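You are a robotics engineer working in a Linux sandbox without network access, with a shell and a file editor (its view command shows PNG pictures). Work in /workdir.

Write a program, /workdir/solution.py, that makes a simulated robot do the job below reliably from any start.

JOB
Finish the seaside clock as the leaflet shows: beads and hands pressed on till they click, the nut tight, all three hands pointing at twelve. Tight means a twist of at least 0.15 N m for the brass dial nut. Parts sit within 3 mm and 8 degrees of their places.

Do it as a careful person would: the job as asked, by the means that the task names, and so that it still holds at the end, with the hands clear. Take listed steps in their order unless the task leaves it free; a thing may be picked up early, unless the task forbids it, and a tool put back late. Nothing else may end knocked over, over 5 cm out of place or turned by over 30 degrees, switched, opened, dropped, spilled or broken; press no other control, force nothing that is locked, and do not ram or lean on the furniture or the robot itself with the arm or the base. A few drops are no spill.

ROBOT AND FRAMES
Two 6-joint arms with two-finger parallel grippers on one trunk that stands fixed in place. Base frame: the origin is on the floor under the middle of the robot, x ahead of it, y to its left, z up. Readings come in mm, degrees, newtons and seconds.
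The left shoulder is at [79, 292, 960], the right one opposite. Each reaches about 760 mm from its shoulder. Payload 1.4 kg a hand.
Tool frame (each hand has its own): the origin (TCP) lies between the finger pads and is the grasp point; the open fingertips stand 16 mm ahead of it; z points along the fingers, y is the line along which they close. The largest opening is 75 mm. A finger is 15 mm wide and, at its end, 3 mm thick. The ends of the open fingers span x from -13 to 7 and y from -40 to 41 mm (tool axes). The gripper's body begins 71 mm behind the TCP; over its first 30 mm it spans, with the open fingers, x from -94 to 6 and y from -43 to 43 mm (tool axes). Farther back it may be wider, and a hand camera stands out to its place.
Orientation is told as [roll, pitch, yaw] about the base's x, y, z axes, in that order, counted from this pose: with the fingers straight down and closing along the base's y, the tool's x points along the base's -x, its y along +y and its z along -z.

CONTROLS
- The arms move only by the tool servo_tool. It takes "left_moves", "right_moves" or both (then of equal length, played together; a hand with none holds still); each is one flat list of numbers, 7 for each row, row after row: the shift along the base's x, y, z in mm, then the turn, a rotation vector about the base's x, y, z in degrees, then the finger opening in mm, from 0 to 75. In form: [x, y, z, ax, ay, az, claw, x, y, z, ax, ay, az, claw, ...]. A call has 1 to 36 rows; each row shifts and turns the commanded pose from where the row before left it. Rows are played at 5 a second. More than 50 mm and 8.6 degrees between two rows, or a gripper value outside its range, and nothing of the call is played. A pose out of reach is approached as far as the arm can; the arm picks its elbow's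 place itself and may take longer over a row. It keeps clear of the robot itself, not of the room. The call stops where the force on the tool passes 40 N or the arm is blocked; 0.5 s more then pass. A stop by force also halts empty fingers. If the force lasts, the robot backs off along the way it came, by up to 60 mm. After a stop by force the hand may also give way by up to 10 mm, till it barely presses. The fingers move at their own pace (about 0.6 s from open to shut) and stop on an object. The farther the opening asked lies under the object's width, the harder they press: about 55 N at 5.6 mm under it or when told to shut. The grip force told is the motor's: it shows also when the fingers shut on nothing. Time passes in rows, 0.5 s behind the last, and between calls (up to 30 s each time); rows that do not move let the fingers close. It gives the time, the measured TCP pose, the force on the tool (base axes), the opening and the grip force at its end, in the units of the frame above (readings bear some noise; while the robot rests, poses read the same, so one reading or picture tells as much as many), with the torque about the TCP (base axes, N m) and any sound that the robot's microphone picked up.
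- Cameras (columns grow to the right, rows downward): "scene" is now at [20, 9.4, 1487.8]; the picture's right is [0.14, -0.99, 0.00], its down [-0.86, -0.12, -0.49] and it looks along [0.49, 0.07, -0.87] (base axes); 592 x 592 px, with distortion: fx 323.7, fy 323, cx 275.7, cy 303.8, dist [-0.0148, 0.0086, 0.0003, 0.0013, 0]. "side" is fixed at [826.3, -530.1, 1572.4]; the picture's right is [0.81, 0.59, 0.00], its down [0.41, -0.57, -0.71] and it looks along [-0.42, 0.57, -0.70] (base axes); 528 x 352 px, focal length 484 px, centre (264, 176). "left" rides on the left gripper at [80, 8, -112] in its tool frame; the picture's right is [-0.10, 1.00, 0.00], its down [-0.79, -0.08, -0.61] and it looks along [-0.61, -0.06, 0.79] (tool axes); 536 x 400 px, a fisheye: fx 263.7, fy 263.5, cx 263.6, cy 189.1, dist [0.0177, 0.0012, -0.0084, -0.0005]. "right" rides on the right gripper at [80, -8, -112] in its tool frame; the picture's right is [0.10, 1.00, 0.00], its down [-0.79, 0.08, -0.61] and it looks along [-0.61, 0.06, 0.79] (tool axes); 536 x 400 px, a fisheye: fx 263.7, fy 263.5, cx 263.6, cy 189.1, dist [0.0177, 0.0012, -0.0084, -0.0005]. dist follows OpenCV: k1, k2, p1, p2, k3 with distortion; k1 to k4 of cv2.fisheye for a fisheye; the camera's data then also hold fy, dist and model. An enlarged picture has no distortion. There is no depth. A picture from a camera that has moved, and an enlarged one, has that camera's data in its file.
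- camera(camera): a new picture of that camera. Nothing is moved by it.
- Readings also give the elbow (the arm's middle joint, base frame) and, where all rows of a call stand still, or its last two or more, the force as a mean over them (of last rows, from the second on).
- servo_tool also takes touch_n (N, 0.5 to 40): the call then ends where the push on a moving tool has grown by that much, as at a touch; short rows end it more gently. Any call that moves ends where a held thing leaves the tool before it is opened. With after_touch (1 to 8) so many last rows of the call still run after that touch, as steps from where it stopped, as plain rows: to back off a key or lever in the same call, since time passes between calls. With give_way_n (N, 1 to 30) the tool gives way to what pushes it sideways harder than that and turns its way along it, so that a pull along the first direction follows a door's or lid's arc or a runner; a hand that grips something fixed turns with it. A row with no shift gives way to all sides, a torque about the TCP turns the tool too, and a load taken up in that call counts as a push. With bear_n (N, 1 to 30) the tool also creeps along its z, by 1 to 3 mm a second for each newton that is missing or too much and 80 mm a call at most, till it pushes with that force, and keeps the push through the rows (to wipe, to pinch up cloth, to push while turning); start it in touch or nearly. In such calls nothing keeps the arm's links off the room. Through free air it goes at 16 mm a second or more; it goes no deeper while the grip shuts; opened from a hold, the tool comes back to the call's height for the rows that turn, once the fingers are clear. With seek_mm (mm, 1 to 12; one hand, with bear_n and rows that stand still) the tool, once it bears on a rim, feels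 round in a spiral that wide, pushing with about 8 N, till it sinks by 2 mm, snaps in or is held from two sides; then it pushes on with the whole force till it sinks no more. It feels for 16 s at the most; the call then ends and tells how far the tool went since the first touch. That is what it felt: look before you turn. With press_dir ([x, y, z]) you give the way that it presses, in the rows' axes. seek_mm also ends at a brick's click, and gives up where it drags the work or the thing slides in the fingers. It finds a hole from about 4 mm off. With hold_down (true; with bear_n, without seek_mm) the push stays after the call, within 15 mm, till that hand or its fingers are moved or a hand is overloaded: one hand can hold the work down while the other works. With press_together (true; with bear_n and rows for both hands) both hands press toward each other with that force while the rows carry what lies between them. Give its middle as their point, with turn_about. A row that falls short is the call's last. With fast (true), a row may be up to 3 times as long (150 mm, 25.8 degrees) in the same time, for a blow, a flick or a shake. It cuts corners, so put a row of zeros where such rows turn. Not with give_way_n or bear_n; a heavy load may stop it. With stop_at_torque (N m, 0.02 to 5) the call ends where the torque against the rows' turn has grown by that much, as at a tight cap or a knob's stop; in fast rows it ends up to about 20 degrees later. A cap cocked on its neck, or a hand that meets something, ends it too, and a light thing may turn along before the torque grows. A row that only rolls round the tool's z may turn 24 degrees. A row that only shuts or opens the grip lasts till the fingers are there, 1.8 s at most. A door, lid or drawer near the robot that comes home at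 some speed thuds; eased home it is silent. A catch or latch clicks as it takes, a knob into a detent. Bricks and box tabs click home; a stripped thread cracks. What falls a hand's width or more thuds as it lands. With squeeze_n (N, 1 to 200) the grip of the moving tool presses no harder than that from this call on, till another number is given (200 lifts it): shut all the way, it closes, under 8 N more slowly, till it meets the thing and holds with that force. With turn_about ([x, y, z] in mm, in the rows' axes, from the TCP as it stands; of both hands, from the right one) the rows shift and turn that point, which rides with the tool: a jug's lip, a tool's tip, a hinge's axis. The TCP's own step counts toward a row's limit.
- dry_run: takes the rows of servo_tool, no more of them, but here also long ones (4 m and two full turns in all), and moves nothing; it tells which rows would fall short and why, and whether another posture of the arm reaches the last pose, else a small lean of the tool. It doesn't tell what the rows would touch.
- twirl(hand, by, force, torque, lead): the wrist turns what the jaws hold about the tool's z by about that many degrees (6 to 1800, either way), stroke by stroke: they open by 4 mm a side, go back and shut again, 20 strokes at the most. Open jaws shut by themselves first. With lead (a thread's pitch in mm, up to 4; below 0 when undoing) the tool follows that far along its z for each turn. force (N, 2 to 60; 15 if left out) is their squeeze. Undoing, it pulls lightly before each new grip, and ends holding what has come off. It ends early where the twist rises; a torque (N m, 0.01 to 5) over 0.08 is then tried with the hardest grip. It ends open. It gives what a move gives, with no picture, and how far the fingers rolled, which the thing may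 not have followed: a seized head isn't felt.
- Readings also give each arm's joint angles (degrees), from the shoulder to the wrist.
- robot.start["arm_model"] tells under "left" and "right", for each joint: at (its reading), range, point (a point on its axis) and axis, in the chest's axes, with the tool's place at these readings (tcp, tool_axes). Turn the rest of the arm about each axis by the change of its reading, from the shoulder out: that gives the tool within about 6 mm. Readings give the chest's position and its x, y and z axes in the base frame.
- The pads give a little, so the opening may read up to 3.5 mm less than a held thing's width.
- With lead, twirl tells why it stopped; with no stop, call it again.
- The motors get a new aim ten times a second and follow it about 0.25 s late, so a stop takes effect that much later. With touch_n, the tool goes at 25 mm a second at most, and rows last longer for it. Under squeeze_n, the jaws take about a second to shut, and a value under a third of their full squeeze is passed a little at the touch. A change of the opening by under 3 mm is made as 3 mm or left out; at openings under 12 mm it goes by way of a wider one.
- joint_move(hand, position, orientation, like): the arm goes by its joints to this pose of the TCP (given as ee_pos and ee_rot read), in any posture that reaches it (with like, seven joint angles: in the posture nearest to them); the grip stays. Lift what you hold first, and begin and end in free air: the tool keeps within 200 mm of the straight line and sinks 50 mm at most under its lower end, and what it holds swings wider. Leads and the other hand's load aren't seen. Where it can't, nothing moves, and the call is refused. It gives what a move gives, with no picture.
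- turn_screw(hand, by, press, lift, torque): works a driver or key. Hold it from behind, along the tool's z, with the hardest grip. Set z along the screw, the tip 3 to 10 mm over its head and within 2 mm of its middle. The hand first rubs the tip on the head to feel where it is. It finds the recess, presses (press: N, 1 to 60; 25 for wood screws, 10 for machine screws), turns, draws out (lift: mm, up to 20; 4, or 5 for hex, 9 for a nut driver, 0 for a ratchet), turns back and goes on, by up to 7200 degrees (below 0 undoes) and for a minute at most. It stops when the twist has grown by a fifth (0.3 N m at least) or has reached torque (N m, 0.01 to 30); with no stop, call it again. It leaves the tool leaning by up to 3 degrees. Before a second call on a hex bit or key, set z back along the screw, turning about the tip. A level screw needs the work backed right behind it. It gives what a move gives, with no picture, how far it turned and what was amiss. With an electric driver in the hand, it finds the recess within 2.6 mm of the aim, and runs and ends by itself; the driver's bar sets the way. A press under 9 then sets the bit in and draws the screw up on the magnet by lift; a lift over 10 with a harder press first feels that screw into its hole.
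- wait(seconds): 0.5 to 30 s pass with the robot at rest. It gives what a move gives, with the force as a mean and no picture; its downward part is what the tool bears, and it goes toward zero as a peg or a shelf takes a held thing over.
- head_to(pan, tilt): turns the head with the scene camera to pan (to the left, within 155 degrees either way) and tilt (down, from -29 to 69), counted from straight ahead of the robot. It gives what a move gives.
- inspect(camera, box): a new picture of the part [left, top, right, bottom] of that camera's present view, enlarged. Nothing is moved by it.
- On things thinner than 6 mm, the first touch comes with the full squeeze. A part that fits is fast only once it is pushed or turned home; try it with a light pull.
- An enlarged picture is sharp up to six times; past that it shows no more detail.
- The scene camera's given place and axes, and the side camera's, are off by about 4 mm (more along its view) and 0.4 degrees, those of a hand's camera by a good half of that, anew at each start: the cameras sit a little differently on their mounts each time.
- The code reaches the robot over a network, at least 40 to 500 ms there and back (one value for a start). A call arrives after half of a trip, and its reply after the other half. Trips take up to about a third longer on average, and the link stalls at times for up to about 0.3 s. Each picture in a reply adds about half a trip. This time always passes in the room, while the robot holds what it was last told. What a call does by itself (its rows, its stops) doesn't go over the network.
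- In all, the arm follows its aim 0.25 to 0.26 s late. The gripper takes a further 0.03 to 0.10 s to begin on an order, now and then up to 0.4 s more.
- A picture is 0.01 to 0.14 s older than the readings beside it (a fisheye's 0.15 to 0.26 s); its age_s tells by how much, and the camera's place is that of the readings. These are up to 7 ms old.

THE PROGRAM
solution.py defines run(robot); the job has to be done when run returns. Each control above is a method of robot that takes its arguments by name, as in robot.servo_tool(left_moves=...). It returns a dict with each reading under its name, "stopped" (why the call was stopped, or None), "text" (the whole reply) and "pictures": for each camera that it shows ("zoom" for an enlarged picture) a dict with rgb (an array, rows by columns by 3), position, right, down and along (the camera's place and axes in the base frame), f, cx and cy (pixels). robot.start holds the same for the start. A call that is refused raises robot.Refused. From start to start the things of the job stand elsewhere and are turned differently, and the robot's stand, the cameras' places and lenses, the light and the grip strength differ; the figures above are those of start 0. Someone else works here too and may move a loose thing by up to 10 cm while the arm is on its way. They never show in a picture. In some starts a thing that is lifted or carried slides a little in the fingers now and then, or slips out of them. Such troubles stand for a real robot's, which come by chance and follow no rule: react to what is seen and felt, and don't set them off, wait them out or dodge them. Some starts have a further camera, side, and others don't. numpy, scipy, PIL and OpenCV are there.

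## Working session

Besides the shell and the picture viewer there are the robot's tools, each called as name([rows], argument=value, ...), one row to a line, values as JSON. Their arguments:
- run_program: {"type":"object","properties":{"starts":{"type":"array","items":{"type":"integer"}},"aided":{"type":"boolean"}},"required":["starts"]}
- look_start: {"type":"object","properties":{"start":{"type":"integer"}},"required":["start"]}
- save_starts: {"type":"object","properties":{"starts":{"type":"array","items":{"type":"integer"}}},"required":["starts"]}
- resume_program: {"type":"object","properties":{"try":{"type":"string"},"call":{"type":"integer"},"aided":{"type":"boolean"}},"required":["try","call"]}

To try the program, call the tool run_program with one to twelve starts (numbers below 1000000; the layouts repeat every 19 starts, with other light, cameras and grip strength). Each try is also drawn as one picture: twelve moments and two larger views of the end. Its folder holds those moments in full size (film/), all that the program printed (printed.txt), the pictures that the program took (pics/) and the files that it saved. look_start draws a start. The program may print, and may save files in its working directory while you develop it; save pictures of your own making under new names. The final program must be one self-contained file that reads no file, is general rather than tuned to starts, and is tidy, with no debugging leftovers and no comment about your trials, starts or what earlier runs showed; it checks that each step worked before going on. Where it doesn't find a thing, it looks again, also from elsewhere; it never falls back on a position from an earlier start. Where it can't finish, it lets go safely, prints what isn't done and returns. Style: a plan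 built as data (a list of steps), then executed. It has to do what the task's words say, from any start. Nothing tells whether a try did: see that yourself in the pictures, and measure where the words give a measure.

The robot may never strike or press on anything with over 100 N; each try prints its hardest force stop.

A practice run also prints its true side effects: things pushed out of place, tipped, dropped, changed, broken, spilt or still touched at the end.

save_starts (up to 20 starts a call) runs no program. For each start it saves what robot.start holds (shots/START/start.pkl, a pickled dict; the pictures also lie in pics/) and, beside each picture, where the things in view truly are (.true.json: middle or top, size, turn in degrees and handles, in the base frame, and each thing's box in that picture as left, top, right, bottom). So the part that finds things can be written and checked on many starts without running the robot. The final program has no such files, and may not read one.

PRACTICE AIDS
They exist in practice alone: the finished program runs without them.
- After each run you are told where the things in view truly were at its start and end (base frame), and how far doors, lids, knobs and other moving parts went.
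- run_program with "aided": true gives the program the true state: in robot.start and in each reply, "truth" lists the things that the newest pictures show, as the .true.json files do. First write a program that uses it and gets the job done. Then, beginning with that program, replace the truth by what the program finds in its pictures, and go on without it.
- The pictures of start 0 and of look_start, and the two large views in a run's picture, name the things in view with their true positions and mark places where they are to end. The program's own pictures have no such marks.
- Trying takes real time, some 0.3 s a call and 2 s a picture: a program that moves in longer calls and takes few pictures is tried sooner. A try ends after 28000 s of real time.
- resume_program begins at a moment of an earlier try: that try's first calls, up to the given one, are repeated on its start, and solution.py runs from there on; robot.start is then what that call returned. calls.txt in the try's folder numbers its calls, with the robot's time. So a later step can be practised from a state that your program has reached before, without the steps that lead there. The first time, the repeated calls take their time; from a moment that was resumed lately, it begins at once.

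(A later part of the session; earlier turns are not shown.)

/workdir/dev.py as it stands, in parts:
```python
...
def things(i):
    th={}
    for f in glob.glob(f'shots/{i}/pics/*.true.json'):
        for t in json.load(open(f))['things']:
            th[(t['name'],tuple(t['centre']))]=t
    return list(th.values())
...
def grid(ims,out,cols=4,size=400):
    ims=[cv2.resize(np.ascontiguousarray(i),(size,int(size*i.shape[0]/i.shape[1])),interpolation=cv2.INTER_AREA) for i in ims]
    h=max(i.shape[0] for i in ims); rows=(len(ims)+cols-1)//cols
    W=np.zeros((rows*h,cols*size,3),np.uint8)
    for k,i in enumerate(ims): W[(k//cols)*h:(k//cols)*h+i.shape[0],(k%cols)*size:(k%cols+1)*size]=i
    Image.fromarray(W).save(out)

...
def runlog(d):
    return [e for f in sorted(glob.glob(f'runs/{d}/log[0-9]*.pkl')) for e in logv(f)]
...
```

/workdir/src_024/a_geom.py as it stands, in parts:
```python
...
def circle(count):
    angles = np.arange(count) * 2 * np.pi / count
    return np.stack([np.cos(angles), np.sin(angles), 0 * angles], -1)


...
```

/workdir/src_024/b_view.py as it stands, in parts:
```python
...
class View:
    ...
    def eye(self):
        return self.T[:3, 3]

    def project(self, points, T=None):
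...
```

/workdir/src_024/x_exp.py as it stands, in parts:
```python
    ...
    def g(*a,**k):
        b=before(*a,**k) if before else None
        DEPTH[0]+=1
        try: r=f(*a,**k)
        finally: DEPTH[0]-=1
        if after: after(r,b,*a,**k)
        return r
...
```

```bash
cd /workdir; cat src/a_geom.py | sed -n 1,165p; cat v.py; grep -n "pin at 11" runs/024_start116/log.txt | head -3; awk '/pin at 11/{c++} c==1' runs/024_start116/log.txt | cut -c1-160 | head -50
```

```text
"""Finishes the seaside clock: beads, collar, nut and hands, in the order of the leaflet."""
import itertools
from collections import namedtuple
from contextlib import suppress
from functools import lru_cache

import cv2
import numpy as np
from scipy import ndimage
from scipy.optimize import least_squares
from scipy.spatial.transform import Rotation

UP = np.array([0.0, 0.0, 1.0])
TOOL_DOWN = np.diag([-1.0, 1.0, -1.0])
HANDS = ("left", "right")


class Trouble(Exception):
    """A step went otherwise than planned."""


class Stopped(Trouble):
    """The robot ended a move early."""


# ---------------------------------------------------------------- geometry

def turn(vector):
    """Rotation matrix of a rotation vector in degrees."""
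    return Rotation.from_rotvec(np.radians(vector)).as_matrix()


def turn_vector(matrix):
    return np.degrees(Rotation.from_matrix(matrix).as_rotvec())


def unit(v):
    return np.asarray(v, float) / max(np.linalg.norm(v), 1e-9)


def wrap(angle):
    return (angle + 180.0) % 360.0 - 180.0


def heading_of(v):
    return float(np.degrees(np.arctan2(v[1], v[0])))


def level(heading):
    return np.array([np.cos(np.radians(heading)), np.sin(np.radians(heading)), 0.0])


def angle_between(a, b):
    return float(np.degrees(np.arccos(np.clip(unit(a) @ unit(b), -1, 1))))


def attitude(heading, tilt):
    """Tool axes with the fingers leaning from straight down by tilt toward heading."""
    return turn([0, 0, heading]) @ turn([0, -tilt, 0]) @ TOOL_DOWN


def swing(a, b):
    """The shortest turn that brings one direction onto another."""
    return turn(unit(np.cross(a, b) + [1e-6, 0, 0]) * angle_between(a, b))


def circle(count):
    angles = np.arange(count) * 2 * np.pi / count
    return np.stack([np.cos(angles), np.sin(angles), 0 * angles], -1)


def level_distance(a, b):
    return np.linalg.norm((np.asarray(a) - b)[..., :2], axis=-1)


def level_grid(xs, ys, z):
    X, Y = np.meshgrid(xs, ys, indexing="ij")
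    return np.stack([X, Y, np.full(X.shape, float(z))], -1)


def pose(position, axes=np.eye(3)):
    T = np.eye(4)
    T[:3, :3], T[:3, 3] = axes, position
    return T


def pinned(point, local, axes):
    """The pose with these axes whose local point lies at the given one."""
    return pose(point - axes @ local, axes)


def inverse(T):
    return pose(-T[:3, :3].T @ T[:3, 3], T[:3, :3].T)


def apply(T, points):
    return np.asarray(points, float) @ T[:3, :3].T + T[:3, 3]


def shifted(T, shift):
    return pose(T[:3, 3] + shift, T[:3, :3])


def difference(goal, now):
    """Shift and rotation vector that lead from one pose to another."""
    return np.r_[goal[:3, 3] - now[:3, 3], turn_vector(goal[:3, :3] @ now[:3, :3].T)]


def stepped(T, step):
    return pose(T[:3, 3] + step[:3], turn(step[3:]) @ T[:3, :3])


# -------------------------------------------------------------- kinematics

SHOULDER = {"left": np.array([60.0, 300.0, 960.0]), "right": np.array([60.0, -300.0, 960.0])}
LINKS = np.array([[0, 0, 0], [20, 0, 0], [0, 0, 264], [245, 0, 60], [0, 0, -74], [0, 0, 0]], float)
JOINT_AXES = np.array([[0, 0, 1], [0, 1, 0], [0, 1, 0], [0, 1, 0], [1, 0, 0], [0, 0, 1]], float)
JOINT_ZERO = np.array([0, 0, 90, 90, 0, 0], float)
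JOINT_LOW = np.array([-148, -88, 2, -88, -88, -118], float)
JOINT_HIGH = np.array([148, 118, 175, 88, 88, 118], float)
FLANGE = pose([-44, 0, -166.3], TOOL_DOWN)


def chain(hand, q):
    """Frames of the six joints and of the tool."""
    T, frames = pose(SHOULDER[hand]), []
    for link, R in zip(LINKS, turn(JOINT_AXES * (q - JOINT_ZERO)[:, None])):
        T = T @ pose(link, R)
        frames.append(T)
    return frames + [T @ FLANGE]


def forward(hand, q):
    return chain(hand, q)[-1]


def joints_for(hand, T):
    """Elbow-up joint angles for a tool pose, and by how many mm the arm is longer than needed."""
    wrist = T @ inverse(FLANGE)
    centre = wrist[:3, 3] - SHOULDER[hand]
    yaw = heading_of(centre)
    back = turn([0, 0, -yaw])
    centre, R = back @ centre, back @ wrist[:3, :3]
    pitch = np.arctan2(R[0, 2], R[2, 2])
    side = -np.arcsin(np.clip(R[1, 2], -1, 1))
    roll = np.arctan2(R[1, 0], R[1, 1])
    x = centre[0] - LINKS[4, 2] * np.sin(pitch) - LINKS[1, 0]
    z = centre[2] - LINKS[4, 2] * np.cos(pitch)
    upper, fore, span = LINKS[2, 2], np.linalg.norm(LINKS[3]), np.hypot(x, z)
    bend = np.arccos(np.clip((span ** 2 - upper ** 2 - fore ** 2) / (2 * upper * fore), -1, 1))
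    shoulder = np.arctan2(x, z) - np.arctan2(fore * np.sin(bend), upper + fore * np.cos(bend))
    elbow = bend - np.arctan2(LINKS[3, 0], LINKS[3, 2])
    q = np.degrees([0, shoulder, elbow, pitch - shoulder - elbow, side, roll]) + JOINT_ZERO
    q[0] = yaw
    return q, upper + fore - span


def radial(hand, point):
    """Heading and level distance of a point from an arm's foot."""
    d = np.asarray(point)[:2] - SHOULDER[hand][:2]
    return heading_of(d), float(np.linalg.norm(d))

from dev import *
import sys
ims=[]; size=330; cols=4
for a in sys.argv[1:]:
    if a.startswith('s='): size=int(a[2:]); cols=1400//size
    elif '_' in a: L=runlog(a)
    else:
        raw=a.endswith('r'); e=L[int(a.rstrip('r'))]; v=e['v']
        im=overlay(v,kind_of(e['kind']).shape,e['T']) if 'kind' in e and not raw else v.rgb.copy()
        if not raw:
            for o in v.blinds: cv2.polylines(im,[cv2.convexHull(np.rint(o).astype(np.int32))],True,(255,0,255),1)
        cv2.putText(im,a,(5,25),0,.8,(255,255,0),2); ims.append(im)
grid(ims,'pics/g.png',min(cols,len(ims)),size)
298:===== the pink bead on the pin at 11  call 469 t 484.5
350:===== the pink bead on the pin at 11 AGAIN call 607 t 658.0
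405:===== the pink bead on the pin at 11 AGAIN call 750 t 835.4
===== the pink bead on the pin at 11  call 469 t 484.5
 note c0.95 n0.80 w0.77 w0.76 w0.75 w0.74 m0.60 h0.59 s0.52
 note c0.95 n0.80 w0.77 w0.76 w0.75 w0.74 m0.60 h0.59 s0.52
 note c0.95 n0.80 w0.77 w0.76 w0.75 w0.74 m0.60 h0.59 s0.52
 note c0.95 n0.80 w0.77 w0.76 w0.75 w0.74 m0.60 h0.59 s0.52
 PEER_AT call 485
  note c0.95 n0.80 w0.77 w0.76 w0.75 w0.74 m0.60 h0.59 s0.52
 PEER_AT call 489
 PEER_AT call 493
  note w0.61 w0.37/179 c0.95 n0.80 w0.76 w0.74 m0.60 h0.59 s0.52
 PEER_AT call 497
  note w0.61 w0.37/179 c0.95 n0.80 w0.76 w0.74 m0.60 h0.59 s0.52
 PEER_AT call 501
  note n0.81 w0.61 w0.37/179 c0.95 w0.76 w0.74 m0.60 h0.59 s0.52
 PEER_AT call 507
 PEER_AT call 511
  note c0.40 n0.80 w0.61 w0.37/179 w0.76 w0.74 m0.60 h0.59 s0.52
 PEER_AT call 515
  note c0.40 n0.80 w0.61 w0.37/179 w0.76 w0.74 m0.60 h0.59 s0.52
 PEER_AT call 519
  note c0.40 n0.80 w0.61 w0.37/179 w0.76 w0.74 m0.60 h0.59 s0.52
 PEER_AT call 525
  note w0.80 w0.51 w0.48 c0.40 n0.80 w0.37/179 m0.60 h0.59 s0.52
 PEER_AT call 529
 PEER_AT call 533
  note w0.72 w0.80 w0.51 w0.48 c0.40 n0.80 m0.60 h0.59 s0.52
 PEER_AT call 539
  note w0.72 w0.80 w0.51 w0.48 c0.40 n0.80 m0.60 h0.59 s0.52
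 PEER_AT call 543
  note s0.56 h0.55 w0.72 w0.80 w0.51 w0.48 c0.40 n0.80 m0.60
 PEER_AT call 547
  note c0.96 h0.60 s0.56 w0.72 w0.80 w0.51 w0.48 n0.80 m0.60
 PEER_AT call 551
  note c0.96 h0.60 s0.56 w0.72 w0.80 w0.51 w0.48 n0.80 m0.60
 PEER_AT call 555
  note c0.96 h0.60 s0.56 w0.72 w0.80 w0.51 w0.48 n0.80 m0.60
 PEER_AT call 561
  note w0.79 c0.96 h0.60 s0.56 w0.72 w0.80 w0.51 n0.80 m0.60
 PEER_AT call 565
  note w0.75 w0.74 w0.61 c0.96 h0.60 s0.56 w0.80 n0.80 m0.60
 PEER_AT call 569
  note w0.57 w0.74 w0.61 c0.96 h0.60 s0.56 w0.80 n0.80 m0.60
 PEER_AT call 575
 PEER_AT call 579
  note s0.75 m0.61 w0.57 w0.74 w0.61 c0.96 h0.60 w0.80 n0.80
 PEER_AT call 583
  note m0.78 h0.60 s0.75 w0.57 w0.74 w0.61 c0.96 w0.80 n0.80
 PEER_AT call 587
  note m0.78 h0.60 s0.75 w0.57 w0.74 w0.61 c0.96 w0.80 n0.80
TROUBLE carry_out no pink bead is to be seen | call 591 pic 188 | carry_out fetch find
```

```bash
cd /workdir; cat dev.py; cat > t30.py <<'E'
from dev import *
L=runlog('024_start116')
P=np.array([185,3,746.])
ims=[]
for i,e in enumerate(L[:190]):
    v=e['v']
    uv=v.project(P)
    h,w=v.rgb.shape[:2]
    if 0<uv[0]<w and 0<uv[1]<h and (P-v.eye)@v.T[:3,2]>0:
        print(i,e['tag'],uv.round(),v.eye.round())
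        im=v.rgb.copy(); cv2.circle(im,tuple(int(x) for x in uv),25,(0,255,0),1); cv2.putText(im,str(i),(5,25),0,.8,(255,255,0),2); ims.append(im)
grid(ims[:8],'pics/g.png',4,340)
E
python3 t30.py; grep -i "pink" runs/024_start116/*.txt | grep -v "^runs/024_start116/log" | head
```

```text
import json,pickle,glob,os
import numpy as np, cv2
from PIL import Image
from scipy.spatial.transform import Rotation as Rot
def load(p):
    d=json.load(open(p+'.json'))
    for k in ('position','right','down','along','dist'):
        if k in d: d[k]=np.array(d[k],float)
    d['rgb']=np.array(Image.open(p+'.png').convert('RGB'))
    return d
def ray(d,u,v):
    r=(u-d['cx'])/d['f']*d['right']+(v-d['cy'])/d['f']*d['down']+d['along']
    return r/np.linalg.norm(r)
def onz(d,u,v,z):
    r=ray(d,u,v); return d['position']+r*(z-d['position'][2])/r[2]
def tri(obs):
    A=np.zeros((3,3));b=np.zeros(3)
    for d,u,v in obs:
        r=ray(d,u,v);P=np.eye(3)-np.outer(r,r);A+=P;b+=P@d['position']
    return np.linalg.solve(A,b)
def things(i):
    th={}
    for f in glob.glob(f'shots/{i}/pics/*.true.json'):
        for t in json.load(open(f))['things']:
            th[(t['name'],tuple(t['centre']))]=t
    return list(th.values())
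def start(i): return pickle.load(open(f'shots/{i}/start.pkl','rb'))
def R2(a):
    a=np.radians(a);return np.array([[np.cos(a),-np.sin(a)],[np.sin(a),np.cos(a)]])
def und(d,u,v):
    K=np.array([[d['f'],0,d['cx']],[0,d.get('fy',d['f']),d['cy']],[0,0,1]])
    p=cv2.undistortPoints(np.array([[[u,v]]],float),K,d['dist'])[0,0]
    return p[0]*d['f']+d['cx'],p[1]*d['f']+d['cy']
def board(i):
    t={x['name']:x for x in things(i%19)}
    a=t['hour hand']['yaw']+90
    return np.array(t['minute hand']['centre'][:2])-R2(a)@(R2(-8)@(np.array([402,381])-[413.5,151.4])),a
def proj(d,P):
    M=np.array([d['right'],d['down'],d['along']]);X=(np.atleast_2d(P)-d['position'])@M.T
    K=np.array([[d['f'],0,d['cx']],[0,d.get('fy',d['f']),d['cy']],[0,0,1]])
    return cv2.projectPoints(X,np.zeros(3),np.zeros(3),K,d.get('dist',np.zeros(5)))[0][:,0]
def logv(path):
    import S
    L=pickle.load(open(path,'rb'))
    for e in L:
        if 'view' in e:
            v=S.View.__new__(S.View); v.blinds=[]; v.__dict__.update(e['view']); e['v']=v
            if v.rgb.ndim<3: v.rgb=cv2.imdecode(v.rgb,1)
    return L
def grid(ims,out,cols=4,size=400):
    ims=[cv2.resize(np.ascontiguousarray(i),(size,int(size*i.shape[0]/i.shape[1])),interpolation=cv2.INTER_AREA) for i in ims]
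    h=max(i.shape[0] for i in ims); rows=(len(ims)+cols-1)//cols
    W=np.zeros((rows*h,cols*size,3),np.uint8)
    for k,i in enumerate(ims): W[(k//cols)*h:(k//cols)*h+i.shape[0],(k%cols)*size:(k%cols+1)*size]=i
    Image.fromarray(W).save(out)

def overlay(v,shape,T,col=(0,255,0),crop=None,scale=1):
    im=cv2.resize(v.rgb,None,fx=scale,fy=scale,interpolation=cv2.INTER_CUBIC) if scale!=1 else v.rgb.copy()
    im=np.ascontiguousarray(im)
    P,_=shape.edges(T,v.eye,72); uv=(v.project(P)+.5)*scale-.5
    for u in uv: cv2.circle(im,tuple(np.rint(u*8).astype(int).tolist()),8,col,-1,cv2.LINE_AA,3)
    if crop:
        c=np.rint((uv.max(0)+uv.min(0))/2).astype(int); r=int(crop*np.ptp(uv,axis=0).max()/2)
        im=cv2.copyMakeBorder(im,r,r,r,r,cv2.BORDER_CONSTANT); c=np.clip(c,0,[im.shape[1]-2*r,im.shape[0]-2*r]); im=im[c[1]:c[1]+2*r,c[0]:c[0]+2*r]
    return im
def shape_of(e):
    import S
    sh=S.Shape.__new__(S.Shape); sh.__dict__.update(e['shape']); return sh
def dial_pics(d):
    f=sorted(glob.glob(d+'/pics/*.png'))
    k=f.index([x for x in f if 'scene' in x and not os.path.basename(x).startswith('000')][0])
    return load(f[k][:-4]),load(f[k+1][:-4])
def runlog(d):
    return [e for f in sorted(glob.glob(f'runs/{d}/log[0-9]*.pkl')) for e in logv(f)]
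def kind_of(n):
    import S
    return [k for k in S.KINDS if k.name==n][0]
19 tile [103. 426.] [  11.   13. 1480.]
20 tile [528. 529.] [  11.   13. 1480.]
152 tile [103. 426.] [  11.   13. 1480.]
153 tile [528. 529.] [  11.   13. 1480.]
167 look [412. 326.] [ 125. -108.  949.]
168 look [159. 238.] [115.  50. 944.]
runs/024_start116/printed.txt:Stopped: no pink bead is to be seen.
runs/024_start116/printed.txt:Not done: the pink bead on the pin at 11; the white bead on the pin at 2; the white bead on the pin at 4; the white bead on the pin at 8; the white bead on the pin at 10; the collar on the arbor; the nut on the arbor; the hour hand on the arbor; the minute hand on the arbor; the second hand on the arbor.
```

View /workdir/pics/g.png

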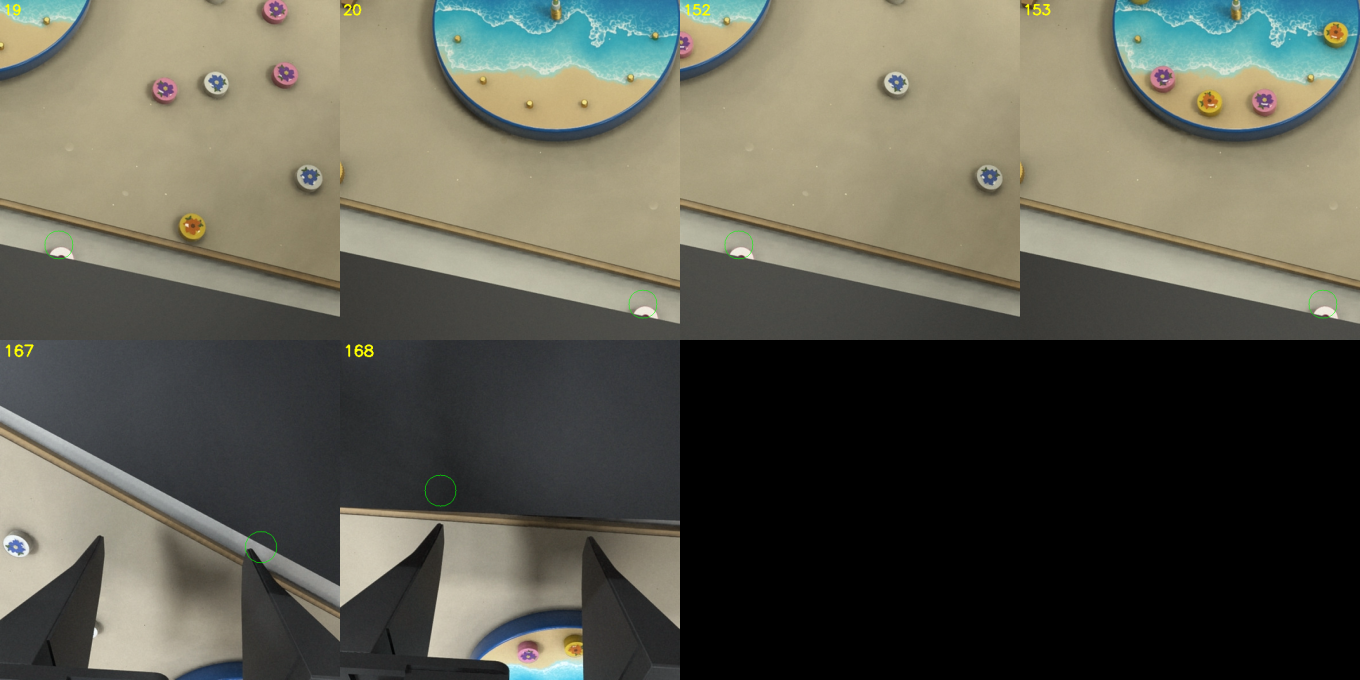

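save_starts(starts=[116,117,21,40,59,78,97,41])

```text
shots/116: start.pkl, pics/000_scene.true.json, pics/000_right.true.json, pics/000_left.true.json, pics/000_side.true.json
shots/117: start.pkl, pics/000_scene.true.json, pics/000_right.true.json, pics/000_left.true.json, pics/000_side.true.json
shots/21: start.pkl, pics/000_scene.true.json, pics/000_right.true.json, pics/000_left.true.json, pics/000_side.true.json
shots/40: start.pkl, pics/000_scene.true.json, pics/000_right.true.json, pics/000_left.true.json, pics/000_side.true.json
shots/59: start.pkl, pics/000_scene.true.json, pics/000_right.true.json, pics/000_left.true.json, pics/000_side.true.json
shots/78: start.pkl, pics/000_scene.true.json, pics/000_right.true.json, pics/000_left.true.json, pics/000_side.true.json
shots/97: start.pkl, pics/000_scene.true.json, pics/000_right.true.json, pics/000_left.true.json, pics/000_side.true.json
shots/41: start.pkl, pics/000_scene.true.json, pics/000_right.true.json, pics/000_left.true.json, pics/000_side.true.json
```

```bash
cd /workdir; cat t4.py; ls shots | tr '\n' ' '
```

```text
from dev import *
from S import *
import time,sys
class R: pass
for i in map(int,sys.argv[1:]):
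    r=R(); r.start=start(i); link=Link(r); arms=[Arm(link,h) for h in HANDS]
    c,a=board(i); d=Dial.__new__(Dial); d.T=pose([*c,DIAL_Z],turn([0,0,a])); b=Bench(d)
    P=[]
    for t in things(i):
        for k in KINDS[:6]:
            if k.name.split()[0] in t['name'].split() and ('bead' in k.name)==('bead' in t['name']):
                ax=turn([0,0,90 if t['tilt']==88 else a])@turn([0,-t['tilt'],0]); p=np.array(t['centre'],float)
                g=b.ground(p) if t['tilt'] in(0,180) else 740
                P.append(Part(k,pinned(np.r_[p[:2],g+k.shape.drop(ax)],k.shape.middle,ax),.8))
    for k,y in zip(KINDS[6:],(296,231,166)): P.append(Part(k,b.frame@pose([-10,y,759]),.8))
    EYE=np.array([20,9,1488.]); b.loose=P; b.update(); out=[]; t0=time.time()
    for s in PLAN:
        c=[p for p in b.loose if p.kind is s.kind]
        if not c: out.append('MISSING'); continue
        p=min(c,key=lambda p:level_distance(middle_of(p),apply(d.T,s.post.foot))+3*lean_of(p))
        txt=s.kind.name[0]+':'; rc=4
        for n in range(5):
            try: w,tk=way_to_fetch(arms,b,p,s,rc)
            except Trouble as e: txt+=str(e); break
            if tk is None: txt+='DRAG%.0f'%way_to_drag(arms,b,p).cost; b.forget(p); break
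            if not p.kind.shape.round: txt+='o%d'%wrap(w.grip.heading-heading_of(p.T[:,0]))
            txt+='%s%d(%.0f)'%(w.arm.hand[0].upper(),w.grip.tilt,w.cost)+('' if w.grip.pinch is None else 'P%s'%w.grip.pinch); b.forget(p)
            if w.goal is not None: break
            h=as_held(p,w.grip.on(p)); rest=way_to_rest(w.arm,b,h,tk); ax=rest.grip.axes@h.T[:3,:3]; l=angle_between(ax[:,2],UP)
            tgt=UP if l<60 else -UP if l>120 else unit(ax[:,2]*[1,1,0]); ax=swing(ax[:,2],tgt)@ax
            txt+='>t%d/l%d>'%(round(tool_tilt(rest.grip.axes)),l)
            p=p._replace(T=pinned(rest.goal+UP*p.kind.shape.drop(ax),p.kind.shape.middle,ax)); b.loose.append(p); b.update(); rc*=2
        out+=[txt]*(len(txt)>9); b.fitted.append(p._replace(T=s.pose)); b.update()
    print(i,'%.0fs'%(time.time()-t0),' '.join(out))
0 1 10 11 116 117 12 13 14 15 16 17 18 2 21 3 4 40 41 5 59 6 7 78 8 9 97 
```

```bash
cd /workdir; python3 - <<'E'
from dev import *
for i in (2,21,40,59,78,97,116,3,41,117):
    print(i,[(t['name'][:6],t['centre'],t['tilt']) for t in things(i) if t['centre'][0]<222 and t['centre'][2]<800 and 'bead' in t['name']],[t['centre'] for t in things(i) if 'minute' in t['name']])
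for i in range(19):
    print(i,[(t['name'][:6],t['centre'],t['tilt']) for t in things(i) if t['centre'][0]<235 and t['centre'][2]<800 and ('bead' in t['name'] or 'nut' in t['name'])])
im=Image.open('shots/116/pics/000_side.png').resize((1056,704),Image.LANCZOS); im.save('pics/g.png')
E
```

```text
2 [('pink f', [185.0, 3.0, 746.0], 180)] [[419.0, 340.0, 762.0]]
21 [('pink f', [185.0, 3.0, 746.0], 180)] [[419.0, 341.0, 762.0]]
40 [('pink f', [185.0, 3.0, 746.0], 180)] [[419.0, 341.0, 762.0]]
59 [('pink f', [185.0, 3.0, 746.0], 180)] [[419.0, 341.0, 762.0]]
78 [('pink f', [185.0, 3.0, 746.0], 180)] [[419.0, 341.0, 762.0]]
97 [('pink f', [185.0, 3.0, 746.0], 180)] [[419.0, 341.0, 762.0]]
116 [('pink f', [185.0, 3.0, 746.0], 180)] [[419.0, 341.0, 762.0]]
3 [('pink f', [203.0, 26.0, 746.0], 180), ('yellow', [218.0, -272.0, 749.0], 88), ('yellow', [195.0, -106.0, 746.0], 0)] [[474.0, 274.0, 762.0]]
41 [('pink f', [203.0, 26.0, 746.0], 180), ('yellow', [218.0, -272.0, 749.0], 88), ('yellow', [195.0, -106.0, 746.0], 0)] [[474.0, 274.0, 762.0]]
117 [('pink f', [203.0, 26.0, 746.0], 180), ('yellow', [218.0, -272.0, 749.0], 88), ('yellow', [195.0, -106.0, 746.0], 0)] [[474.0, 274.0, 762.0]]
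0 []
1 []
2 [('pink f', [185.0, 3.0, 746.0], 180), ('yellow', [225.0, -82.0, 757.0], 0)]
3 [('pink f', [203.0, 26.0, 746.0], 180), ('yellow', [218.0, -272.0, 749.0], 88), ('yellow', [195.0, -106.0, 746.0], 0)]
4 []
5 []
6 []
7 []
8 []
9 []
10 [('yellow', [232.0, -179.0, 751.0], 46)]
11 []
12 []
13 []
14 []
15 [('pink f', [230.0, -186.0, 757.0], 0), ('yellow', [231.0, -314.0, 757.0], 0), ('brass ', [229.0, 210.0, 755.0], 0)]
16 [('pink f', [229.0, -26.0, 757.0], 0), ('brass ', [217.0, 278.0, 755.0], 0)]
17 []
18 []
```

View /workdir/pics/g.png

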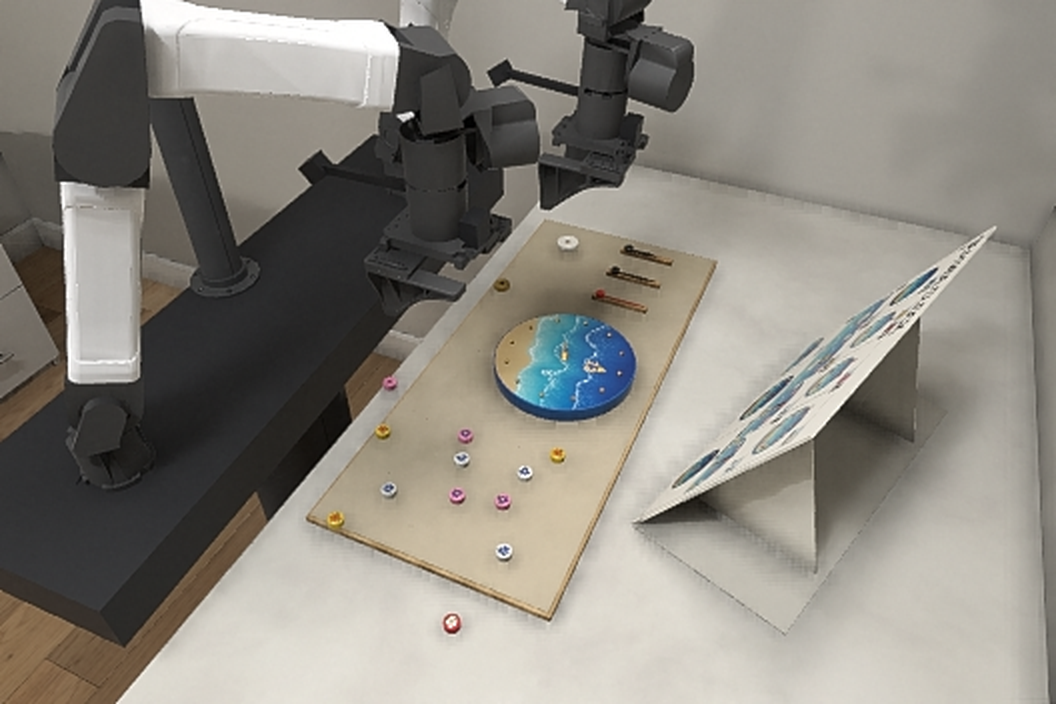

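```bash
cd /workdir; python3 t4.py 2 3; awk '/yellow bead on the pin at 6/{c++} c>=1' runs/024_start117/log.txt | cut -c1-170 | head -120
```

```text
2 27s y:R-4(1)>t0/l3>L12(0) p:L-20(51)>t44/l116>L-16(18)>t44/l30>L16(1) h:o0L12(1) m:o0L12(1) s:o0L12(1)
3 38s y:R-16(4)P1>t-12/l3>R12(0) y:R-12(22)P1>t12/l88>R40(10)>t-36/l13>R24(1) p:R44(33)>t-36/l100>R40(8)>t-36/l14>R28(3) n:L-4(9)P0.5>t-36/l20>L12(0) h:o0L12(1) m:o0L12(1) s:o0L12(1)
===== the yellow bead on the pin at 6  call 152 t 175.4
 note c0.96 w0.76 p0.76 w0.75 w0.74 p0.72 w0.72 s0.67 h0.67 p0.67 m0.67 r0.67/13 n0.35/12
 note c0.96 w0.76 p0.76 w0.75 w0.74 p0.72 w0.72 s0.67 h0.67 p0.67 m0.67 r0.67/13 y0.54/16 n0.35/12
find yellow bead s0.54 lean17 hd151 [ 198.6 -107.5  742.6]
way right cost 15.7 hd 351 tilt -16 pinch 0.5 RELAY to right 2.3s
 refit 69 0.91 [ 0.3 -0.  -1.2 -0.   0.  -0.2] tool [-12.1  -0.3  47.1] w 48.2
examine 68 yellow bead s0.54 lean17 hd151 [ 198.6 -107.5  742.6] -> yellow bead s0.82 lean14 hd-161 [ 196.1 -107.5  742.1]
refit 70 0.91 [ 0.3  0.  -1.4 -0.   0.  -0.2] tool [-12.1  -0.3  47.1] w 48.2
correct 1.3
settle False 4 [0.4 0.4 1.1] sag 0.1
refit 71 -0.05 [-0.9  1.   1.8  0.   0.   0.1] tool [-4.5  1.  19.2] w 30.0
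TROUBLE carry_out the yellow bead is not where it was | call 177 pic 71 | carry_out fetch pick gauge
RECOVER call 177
 note c0.96 y0.82/13 w0.78 p0.76 w0.75 w0.74 p0.73 w0.72 s0.68 h0.67 p0.67 m0.67 r0.67/14 n0.35/12
===== the yellow bead on the pin at 6 AGAIN call 193 t 209.9
 sight 82 True [-0.5  0.5  0.7 -0.  -0.1 -0.1] 
 refit 84 0.00 [ 0.5  0.5 -0.5  0.   0.   0. ] tool [ 5.4  3.1 33.8] w 74.9
on_post None
find yellow bead s0.82 lean14 hd-161 [ 196.1 -107.5  742.1]
way right cost 15.5 hd -1 tilt -16 pinch 0.5 RELAY to right 2.6s
 refit 86 0.79 [-0.  -0.  -0.  -0.   0.  -0.1] tool [-14.4  -1.2  47.9] w 48.2
examine 85 yellow bead s0.82 lean14 hd-161 [ 196.1 -107.5  742.1] -> yellow bead s0.84 lean17 hd-175 [ 197.2 -108.5  742.6]
refit 87 0.78 [ 0.4  0.1 -1.7 -0.   0.  -0. ] tool [-14.4  -1.2  47.8] w 48.2
correct 1.5
 press 0 [-113.1 -194.8  -22.8] [-1.41, -0.68, 1.04]
settle False 3 [-1.5  0.1  4.3] HELD UP
refit 88 0.27 [-2.4  0.5  4.5  0.   0.   0.1] tool [-5.4  0.5 19.2] w 30.0
correct -3.1
settle True 2 [-0.1  0.2  0.2] sag 0.0
refit 89 -0.04 [ 0.5  0.8 -3.1 -0.  -0.  -0. ] tool [-7.8  0.9 22.1] w 30.0
TROUBLE carry_out the yellow bead is not where it was | call 215 pic 89 | carry_out fetch pick gauge
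RECOVER call 215
 note c0.96 y0.84/17 w0.79 p0.76 w0.75 w0.74 w0.73 p0.73 s0.68 p0.67 h0.67 m0.67 r0.67/14 n0.35/12
===== the yellow bead on the pin at 6 AGAIN call 231 t 249.5
 sight 100 True [ 0.2  0.1 -0.2  0.   0.   0.1] 
 refit 102 -0.06 [-0.5 -0.4  0.7 -0.  -0.  -0. ] tool [ 7.8 -5.8 39.5] w 74.9
on_post None
find yellow bead s0.84 lean17 hd-175 [ 197.2 -108.5  742.6]
way right cost 6.9 hd -5 tilt -16 pinch 0.5 RELAY to right 2.4s
 refit 104 0.92 [ 0.4  0.1 -1.5 -0.   0.  -0.3] tool [-11.8   1.   45.9] w 48.2
examine 103 yellow bead s0.84 lean17 hd-175 [ 197.2 -108.5  742.6] -> yellow bead s0.84 lean14 hd-156 [ 196.2 -107.5  742.2]
refit 105 0.92 [ 0.4  0.1 -1.7 -0.   0.  -0.1] tool [-11.8   1.   45.9] w 48.2
correct 1.5
settle False 4 [-1.1 -0.5  0.9] sag 1.0
refit 106 -0.04 [-0.7  0.6  0.7  0.   0.   0.1] tool [-6.3  1.6 19.4] w 31.0
TROUBLE carry_out the yellow bead is not where it was | call 251 pic 106 | carry_out fetch pick gauge
RECOVER call 251
 note c0.96 y0.84/14 w0.79 p0.76 w0.76 w0.74 w0.73 p0.73 s0.68 p0.67 h0.67 m0.67 r0.67/14 n0.35/12
===== the yellow bead on the pin at 6 AGAIN call 267 t 286.8
 sight 117 True [-0.2  0.1  0.   0.1  0.  -0.1] 
 refit 119 -0.03 [ 0.5  0.5 -1.   0.2  0.2  0. ] tool [ 7.  -1.9 38.9] w 74.9
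on_post None
find yellow bead s0.84 lean14 hd-156 [ 196.2 -107.5  742.2]
way right cost 6.1 hd 14 tilt -16 pinch 1 RELAY to right 2.7s
 refit 121 0.93 [ 0.1  0.  -0.6 -0.   0.   0.6] tool [-13.9   0.8  50.6] w 48.2
examine 120 yellow bead s0.84 lean14 hd-156 [ 196.2 -107.5  742.2] -> yellow bead s0.94 lean15 hd-139 [ 196.2 -107.   742.3]
refit 122 0.93 [ 0.2  0.1 -0.9 -0.   0.   0.3] tool [-13.9   0.8  50.6] w 48.2
correct 0.8
 press 0 [-112.9 -194.6  -21.7] [-0.54, -0.04, -0.53]
settle False 4 [-0.5 -0.5  3.3] HELD UP
refit 123 0.32 [-1.5 -0.9  4.2 -0.  -0.  -0.3] tool [-5.4  0.4 21.1] w 30.0
correct -2.9
refit 124 0.22 [ 0.1  0.6 -0.   0.   0.   0.2] tool [-6.3  0.9 22.4] w 16.2
STOPPED stopped in row 2 (right hand): the force on the tool passed its limit at 84 N (the readings are from after the stop); the commanded pose is now the measured one
TROUBLE carry_out the right arm was stopped: stopped in row 2 (right hand): the force on the tool passed its limit at 84 N (the readings are from after the stop); the c |
RECOVER call 290
 note c0.96 w0.79 p0.76 w0.76 w0.74 w0.73 p0.73 p0.68 s0.68 h0.67 m0.67 r0.67/14 n0.35/12
===== the yellow bead on the pin at 6 AGAIN call 306 t 326.3
 sight 135 True [ 0.3 -0.2  0.1 -0.  -0.   0. ] 
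 refit 137 -0.03 [ 0.5  0.5 -0.2  0.3  0.4  0. ] tool [ 7.3 -2.6 36.8] w 74.9
on_post None
 note c0.96 w0.79 p0.76 w0.76 w0.74 w0.73 p0.73 p0.68 s0.68 h0.67 m0.67 r0.67/14 n0.35/12
 note c0.96 w0.79 p0.76 w0.76 w0.74 w0.73 p0.73 p0.68 s0.68 h0.67 m0.67 r0.67/14 n0.35/12
 note c0.96 w0.79 p0.76 w0.76 w0.74 w0.73 p0.73 p0.68 s0.68 h0.67 m0.67 r0.67/14 n0.35/12
 note c0.96 w0.79 p0.76 w0.76 w0.74 w0.73 p0.73 p0.68 s0.68 h0.67 m0.67 r0.67/14 n0.35/12
 PEER_AT call 327
 PEER_AT call 327
  note w0.58 y0.47 p0.47 c0.96 w0.76 w0.74 w0.73 p0.73 p0.68 s0.68 h0.67 m0.67 r0.67/14 n0.35/12
find yellow bead s0.47 lean0 hd-45 [ 188.2 -108.2  740. ]
way left cost 13.1 hd -163 tilt 44 pinch None direct 1.6s
 refit 154 0.51 [ 2.9  0.7  1.2  0.2  0.1 -3.8] tool [22.1  0.6 42.2] w 47.9
examine 153 yellow bead s0.47 lean0 hd-45 [ 188.2 -108.2  740. ] -> yellow bead s0.54 lean0 hd-46 [ 183. -108.  740.]
refit 155 0.52 [ 5.8  1.5  2.2 -0.1  0.3 -0. ] tool [23.7  0.6 39.8] w 47.9
correct -2.0
 press 0 [-118.6 -199.6  -26.5] [-0.75, 0.83, 0.52]
settle False 5 [ 0.2 -5.4  3.7] HELD UP
refit 156 0.26 [-0.2 -0.8  0.4 -0.1  0.1  0.1] tool [10.3 -4.5 19.8] w 30.0
correct -0.3
 press 0 [-119.6 -199.5  -26.6] [-2.59, 2.92, 0.48]
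settle False 5 [-0.2 -4.3  3.7] HELD UP
refit 157 0.24 [ 0.4  0.5  0.  -0.1  0.1  0.1] tool [11.3 -4.4 19.3] w 30.0
correct -0.0
 press 0 [-119.4 -201.   -25.2] [-3.08, 3.32, 0.92]
settle False 3 [-0.6 -6.2  5.1] HELD UP
refit 158 0.25 [ 0.9  0.1  0.  -0.1  0.1  0.1] tool [13.2 -5.5 19.2] w 30.0
correct -0.0
 press 0 [-119.2 -200.   -24.5] [-1.45, 1.1, 0.36]
settle False 3 [-1.1 -5.4  5.8] HELD UP
refit 159 0.28 [-1.  -0.5 -0.3 -0.1  0.1  0.1] tool [12.8 -4.5 21.2] w 30.0
correct 0.2
TROUBLE carry_out the fingers did not shut on the yellow bead | call 363 pic 159 | carry_out fetch pick shut_on
RECOVER call 363
 note c0.96 w0.78 w0.76 w0.74 p0.73 w0.73 p0.73 p0.68 s0.68 h0.67 m0.67 r0.67/14 y0.54 n0.43/16
===== the yellow bead on the pin at 6 AGAIN call 380 t 402.9
 sight 170 True [-0.4  0.1  0.1  0.1  0.  -0.1] 
 refit 172 -0.02 [ 0.5  0.5  0.3 -0.1 -0.1 -0. ] tool [ 9.  -0.7 37.6] w 74.6
on_post None
find yellow bead s0.54 lean0 hd-46 [ 183. -108.  740.]
way left cost 8.8 hd 2 tilt -16 pinch None direct 1.7s
examine 173 yellow bead s0.54 lean0 hd-46 [ 183. -108.  740.] -> None
 note c0.96 w0.78 w0.76 p0.74 w0.74 w0.74 p0.73 p0.68 s0.68 m0.68 h0.67 r0.67/14 n0.43/16
 note c0.96 w0.78 w0.76 p0.74 w0.74 w0.74 p0.73 p0.68 s0.68 m0.68 h0.67 r0.67/14 n0.43/16
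 note c0.96 w0.78 w0.76 p0.74 w0.74 w0.74 p0.73 p0.68 s0.68 m0.68 h0.67 r0.67/14 n0.43/16
 note c0.96 w0.78 w0.76 p0.74 w0.74 w0.74 p0.73 p0.68 s0.68 m0.68 h0.67 r0.67/14 n0.43/16
 PEER_AT call 405
 PEER_AT call 405
  note y0.75 w0.68 p0.47 c0.96 w0.76 w0.74 w0.74 p0.73 p0.68 s0.68 m0.68 h0.67 r0.67/14 n0.43/16
find yellow bead s0.75 lean0 hd-173 [ 188.8 -112.6  740. ]
way left cost 13.8 hd -163 tilt 44 pinch None direct 1.8s
 refit 190 0.49 [ 2.5  0.7  1.2  0.1  0.  -2.5] tool [20.8 -0.3 37.4] w 47.5
```

```bash
cd /workdir; python3 v.py s=280 024_start117 68r 70 71 88 89 106 123 124r 153r 155 156 159 173r 189r 192
```

```text
(no output)
```

View /workdir/pics/g.png

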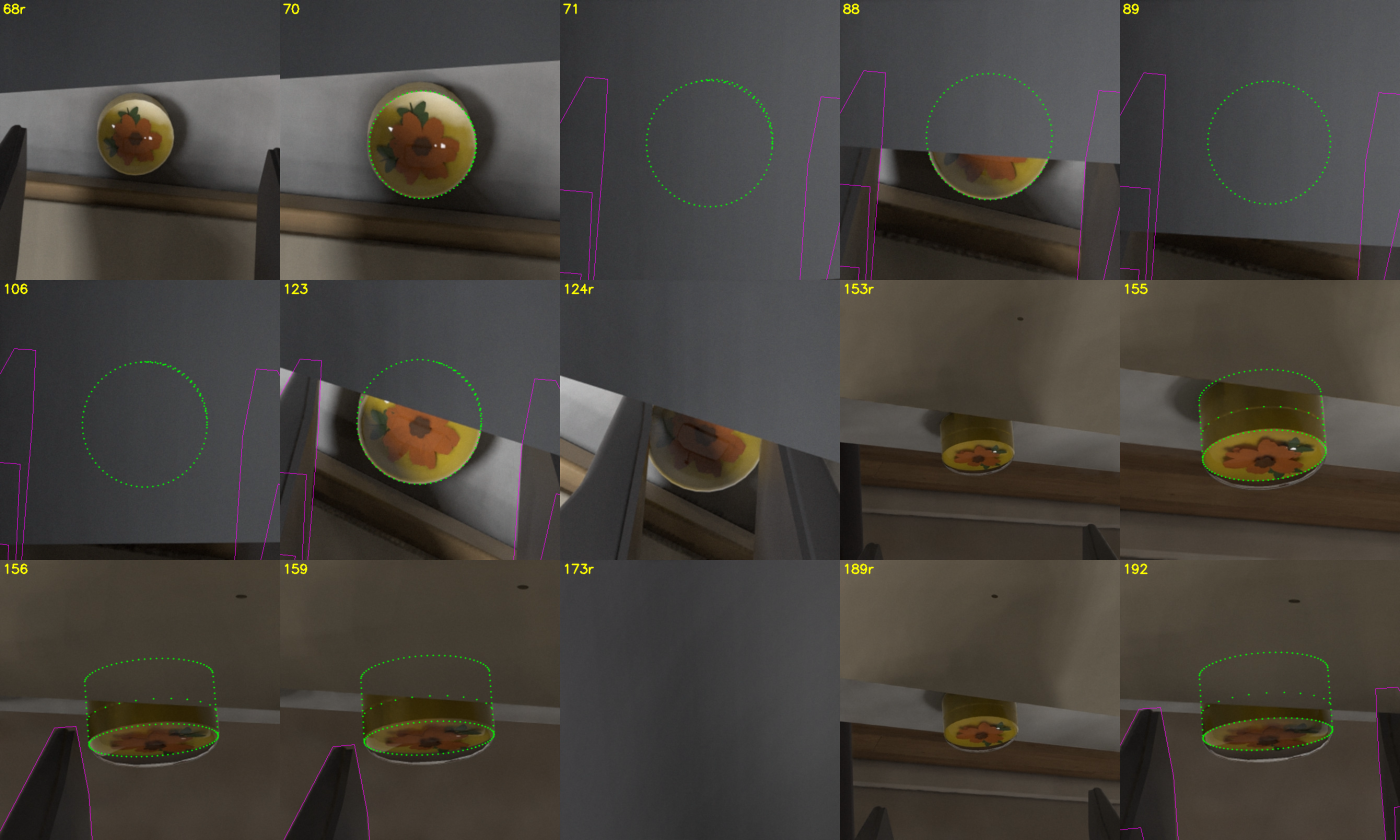

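```bash
cd /workdir; sed -n 283,294p runs/024_start117/calls.txt | cut -c1-420; grep errors runs/024_start117/log.txt; cat > t31.py <<'E'
from dev import *
from S import *
np.set_printoptions(suppress=True,precision=1,linewidth=200)
L=runlog('024_start117')
# edge pixels (fractions of the picture)
obs={68:(.5,84/280),70:(.5,70/280),88:(.5,155/280),89:(.5,240/280),106:(.5,263/280),123:(.5,128/280),124:(.5,143/280)}
for i,(a,b) in obs.items():
    v=L[i]['v']; h,w=v.rgb.shape[:2]
    r=v.T[:3,:3]@np.array([(a*w-v.c[0])/v.f[0],(b*h-v.c[1])/v.f[1],1]) if hasattr(v,'c') else None
    print(i,v.eye,[ (v.eye+r*(z-v.eye[2])/r[2])[0].round(1) for z in (850,860,870,880)], 'tool',L[i]['tool'][:3,3])
E
cat src/b_view.py | head -40; python3 t31.py
```

```text
283 313.5 s servo_tool
284 314.5 s servo_tool
285 315.5 s servo_tool
286 316.7 s servo_tool
287 316.8 s inspect
288 318.1 s servo_tool
289 318.2 s inspect
290 319.2 s servo_tool
291 320.4 s servo_tool
292 322.0 s servo_tool
293 322.1 s dry_run
294 326.3 s servo_tool
errors left [ -0.2  -0.1  -0.2  -2.8   0.8  -4.5 -11.1  -4.5  -1.6  -1.7   0.5  -1.9   0.1   0.1   0.    0.1] dial [416.6  49.5 773.4]
errors right [ 0.9 -0.1  0.2  0.2 -3.   1.   3.4  1.6  0.1 -0.4  0.4 -0.7  0.6 -0.2 -0.   0.3] dial [416.6  49.5 773.4]

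# ---------------------------------------------------------------- pictures

class View:
    """A picture with its lens, its camera's pose and the outlines of what is known to block the view."""

    def __init__(self, picture):
        self.rgb = np.asarray(picture["rgb"])[..., :3]
        axes = np.array([picture["right"], picture["down"], picture["along"]], float).T
        self.T = pose(picture["position"], Rotation.from_matrix(axes).as_matrix())
        self.f = np.array([picture["f"], picture.get("fy", picture["f"])], float)
        self.centre = np.array([picture["cx"], picture["cy"]], float)
        self.model = picture.get("model") if picture.get("dist") is not None else None
        self.dist = np.asarray(picture["dist"], float) if self.model else None
        self.blinds = []

    @property
    def eye(self):
        return self.T[:3, 3]

    def project(self, points, T=None):
        T = self.T if T is None else T
        X = (np.asarray(points, float) - T[:3, 3]) @ T[:3, :3]
        if self.model == "fisheye":
            r = np.maximum(np.hypot(X[..., 0], X[..., 1]), 1e-9)
            a = np.arctan2(r, X[..., 2])
            xy = X[..., :2] * (a * np.polyval(np.r_[self.dist[3::-1], 1], a * a) / r)[..., None]
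        else:
            xy = X[..., :2] / np.maximum(X[..., 2:], 1e-3)
            if self.model:
                k1, k2, p1, p2, k3 = self.dist[:5]
                x, y = xy[..., 0], xy[..., 1]
                r2 = np.minimum(x * x + y * y, 4.0)
                gain = 1 + r2 * (k1 + r2 * (k2 + r2 * k3))
                xy = np.stack([x * gain + 2 * p1 * x * y + p2 * (r2 + 2 * x * x),
                               y * gain + p1 * (r2 + 2 * y * y) + 2 * p2 * x * y], -1)
        return xy * self.f + self.centre - 0.5

    def inside(self, uv, margin=0):
        h, w = self.rgb.shape[:2]Traceback (most recent call last):
  File "/workdir/t31.py", line 10, in <module>
    print(i,v.eye,[ (v.eye+r*(z-v.eye[2])/r[2])[0].round(1) for z in (850,860,870,880)], 'tool',L[i]['tool'][:3,3])
                           ~^^~~~~~~~~~~~
TypeError: unsupported operand type(s) for *: 'NoneType' and 'float'
```

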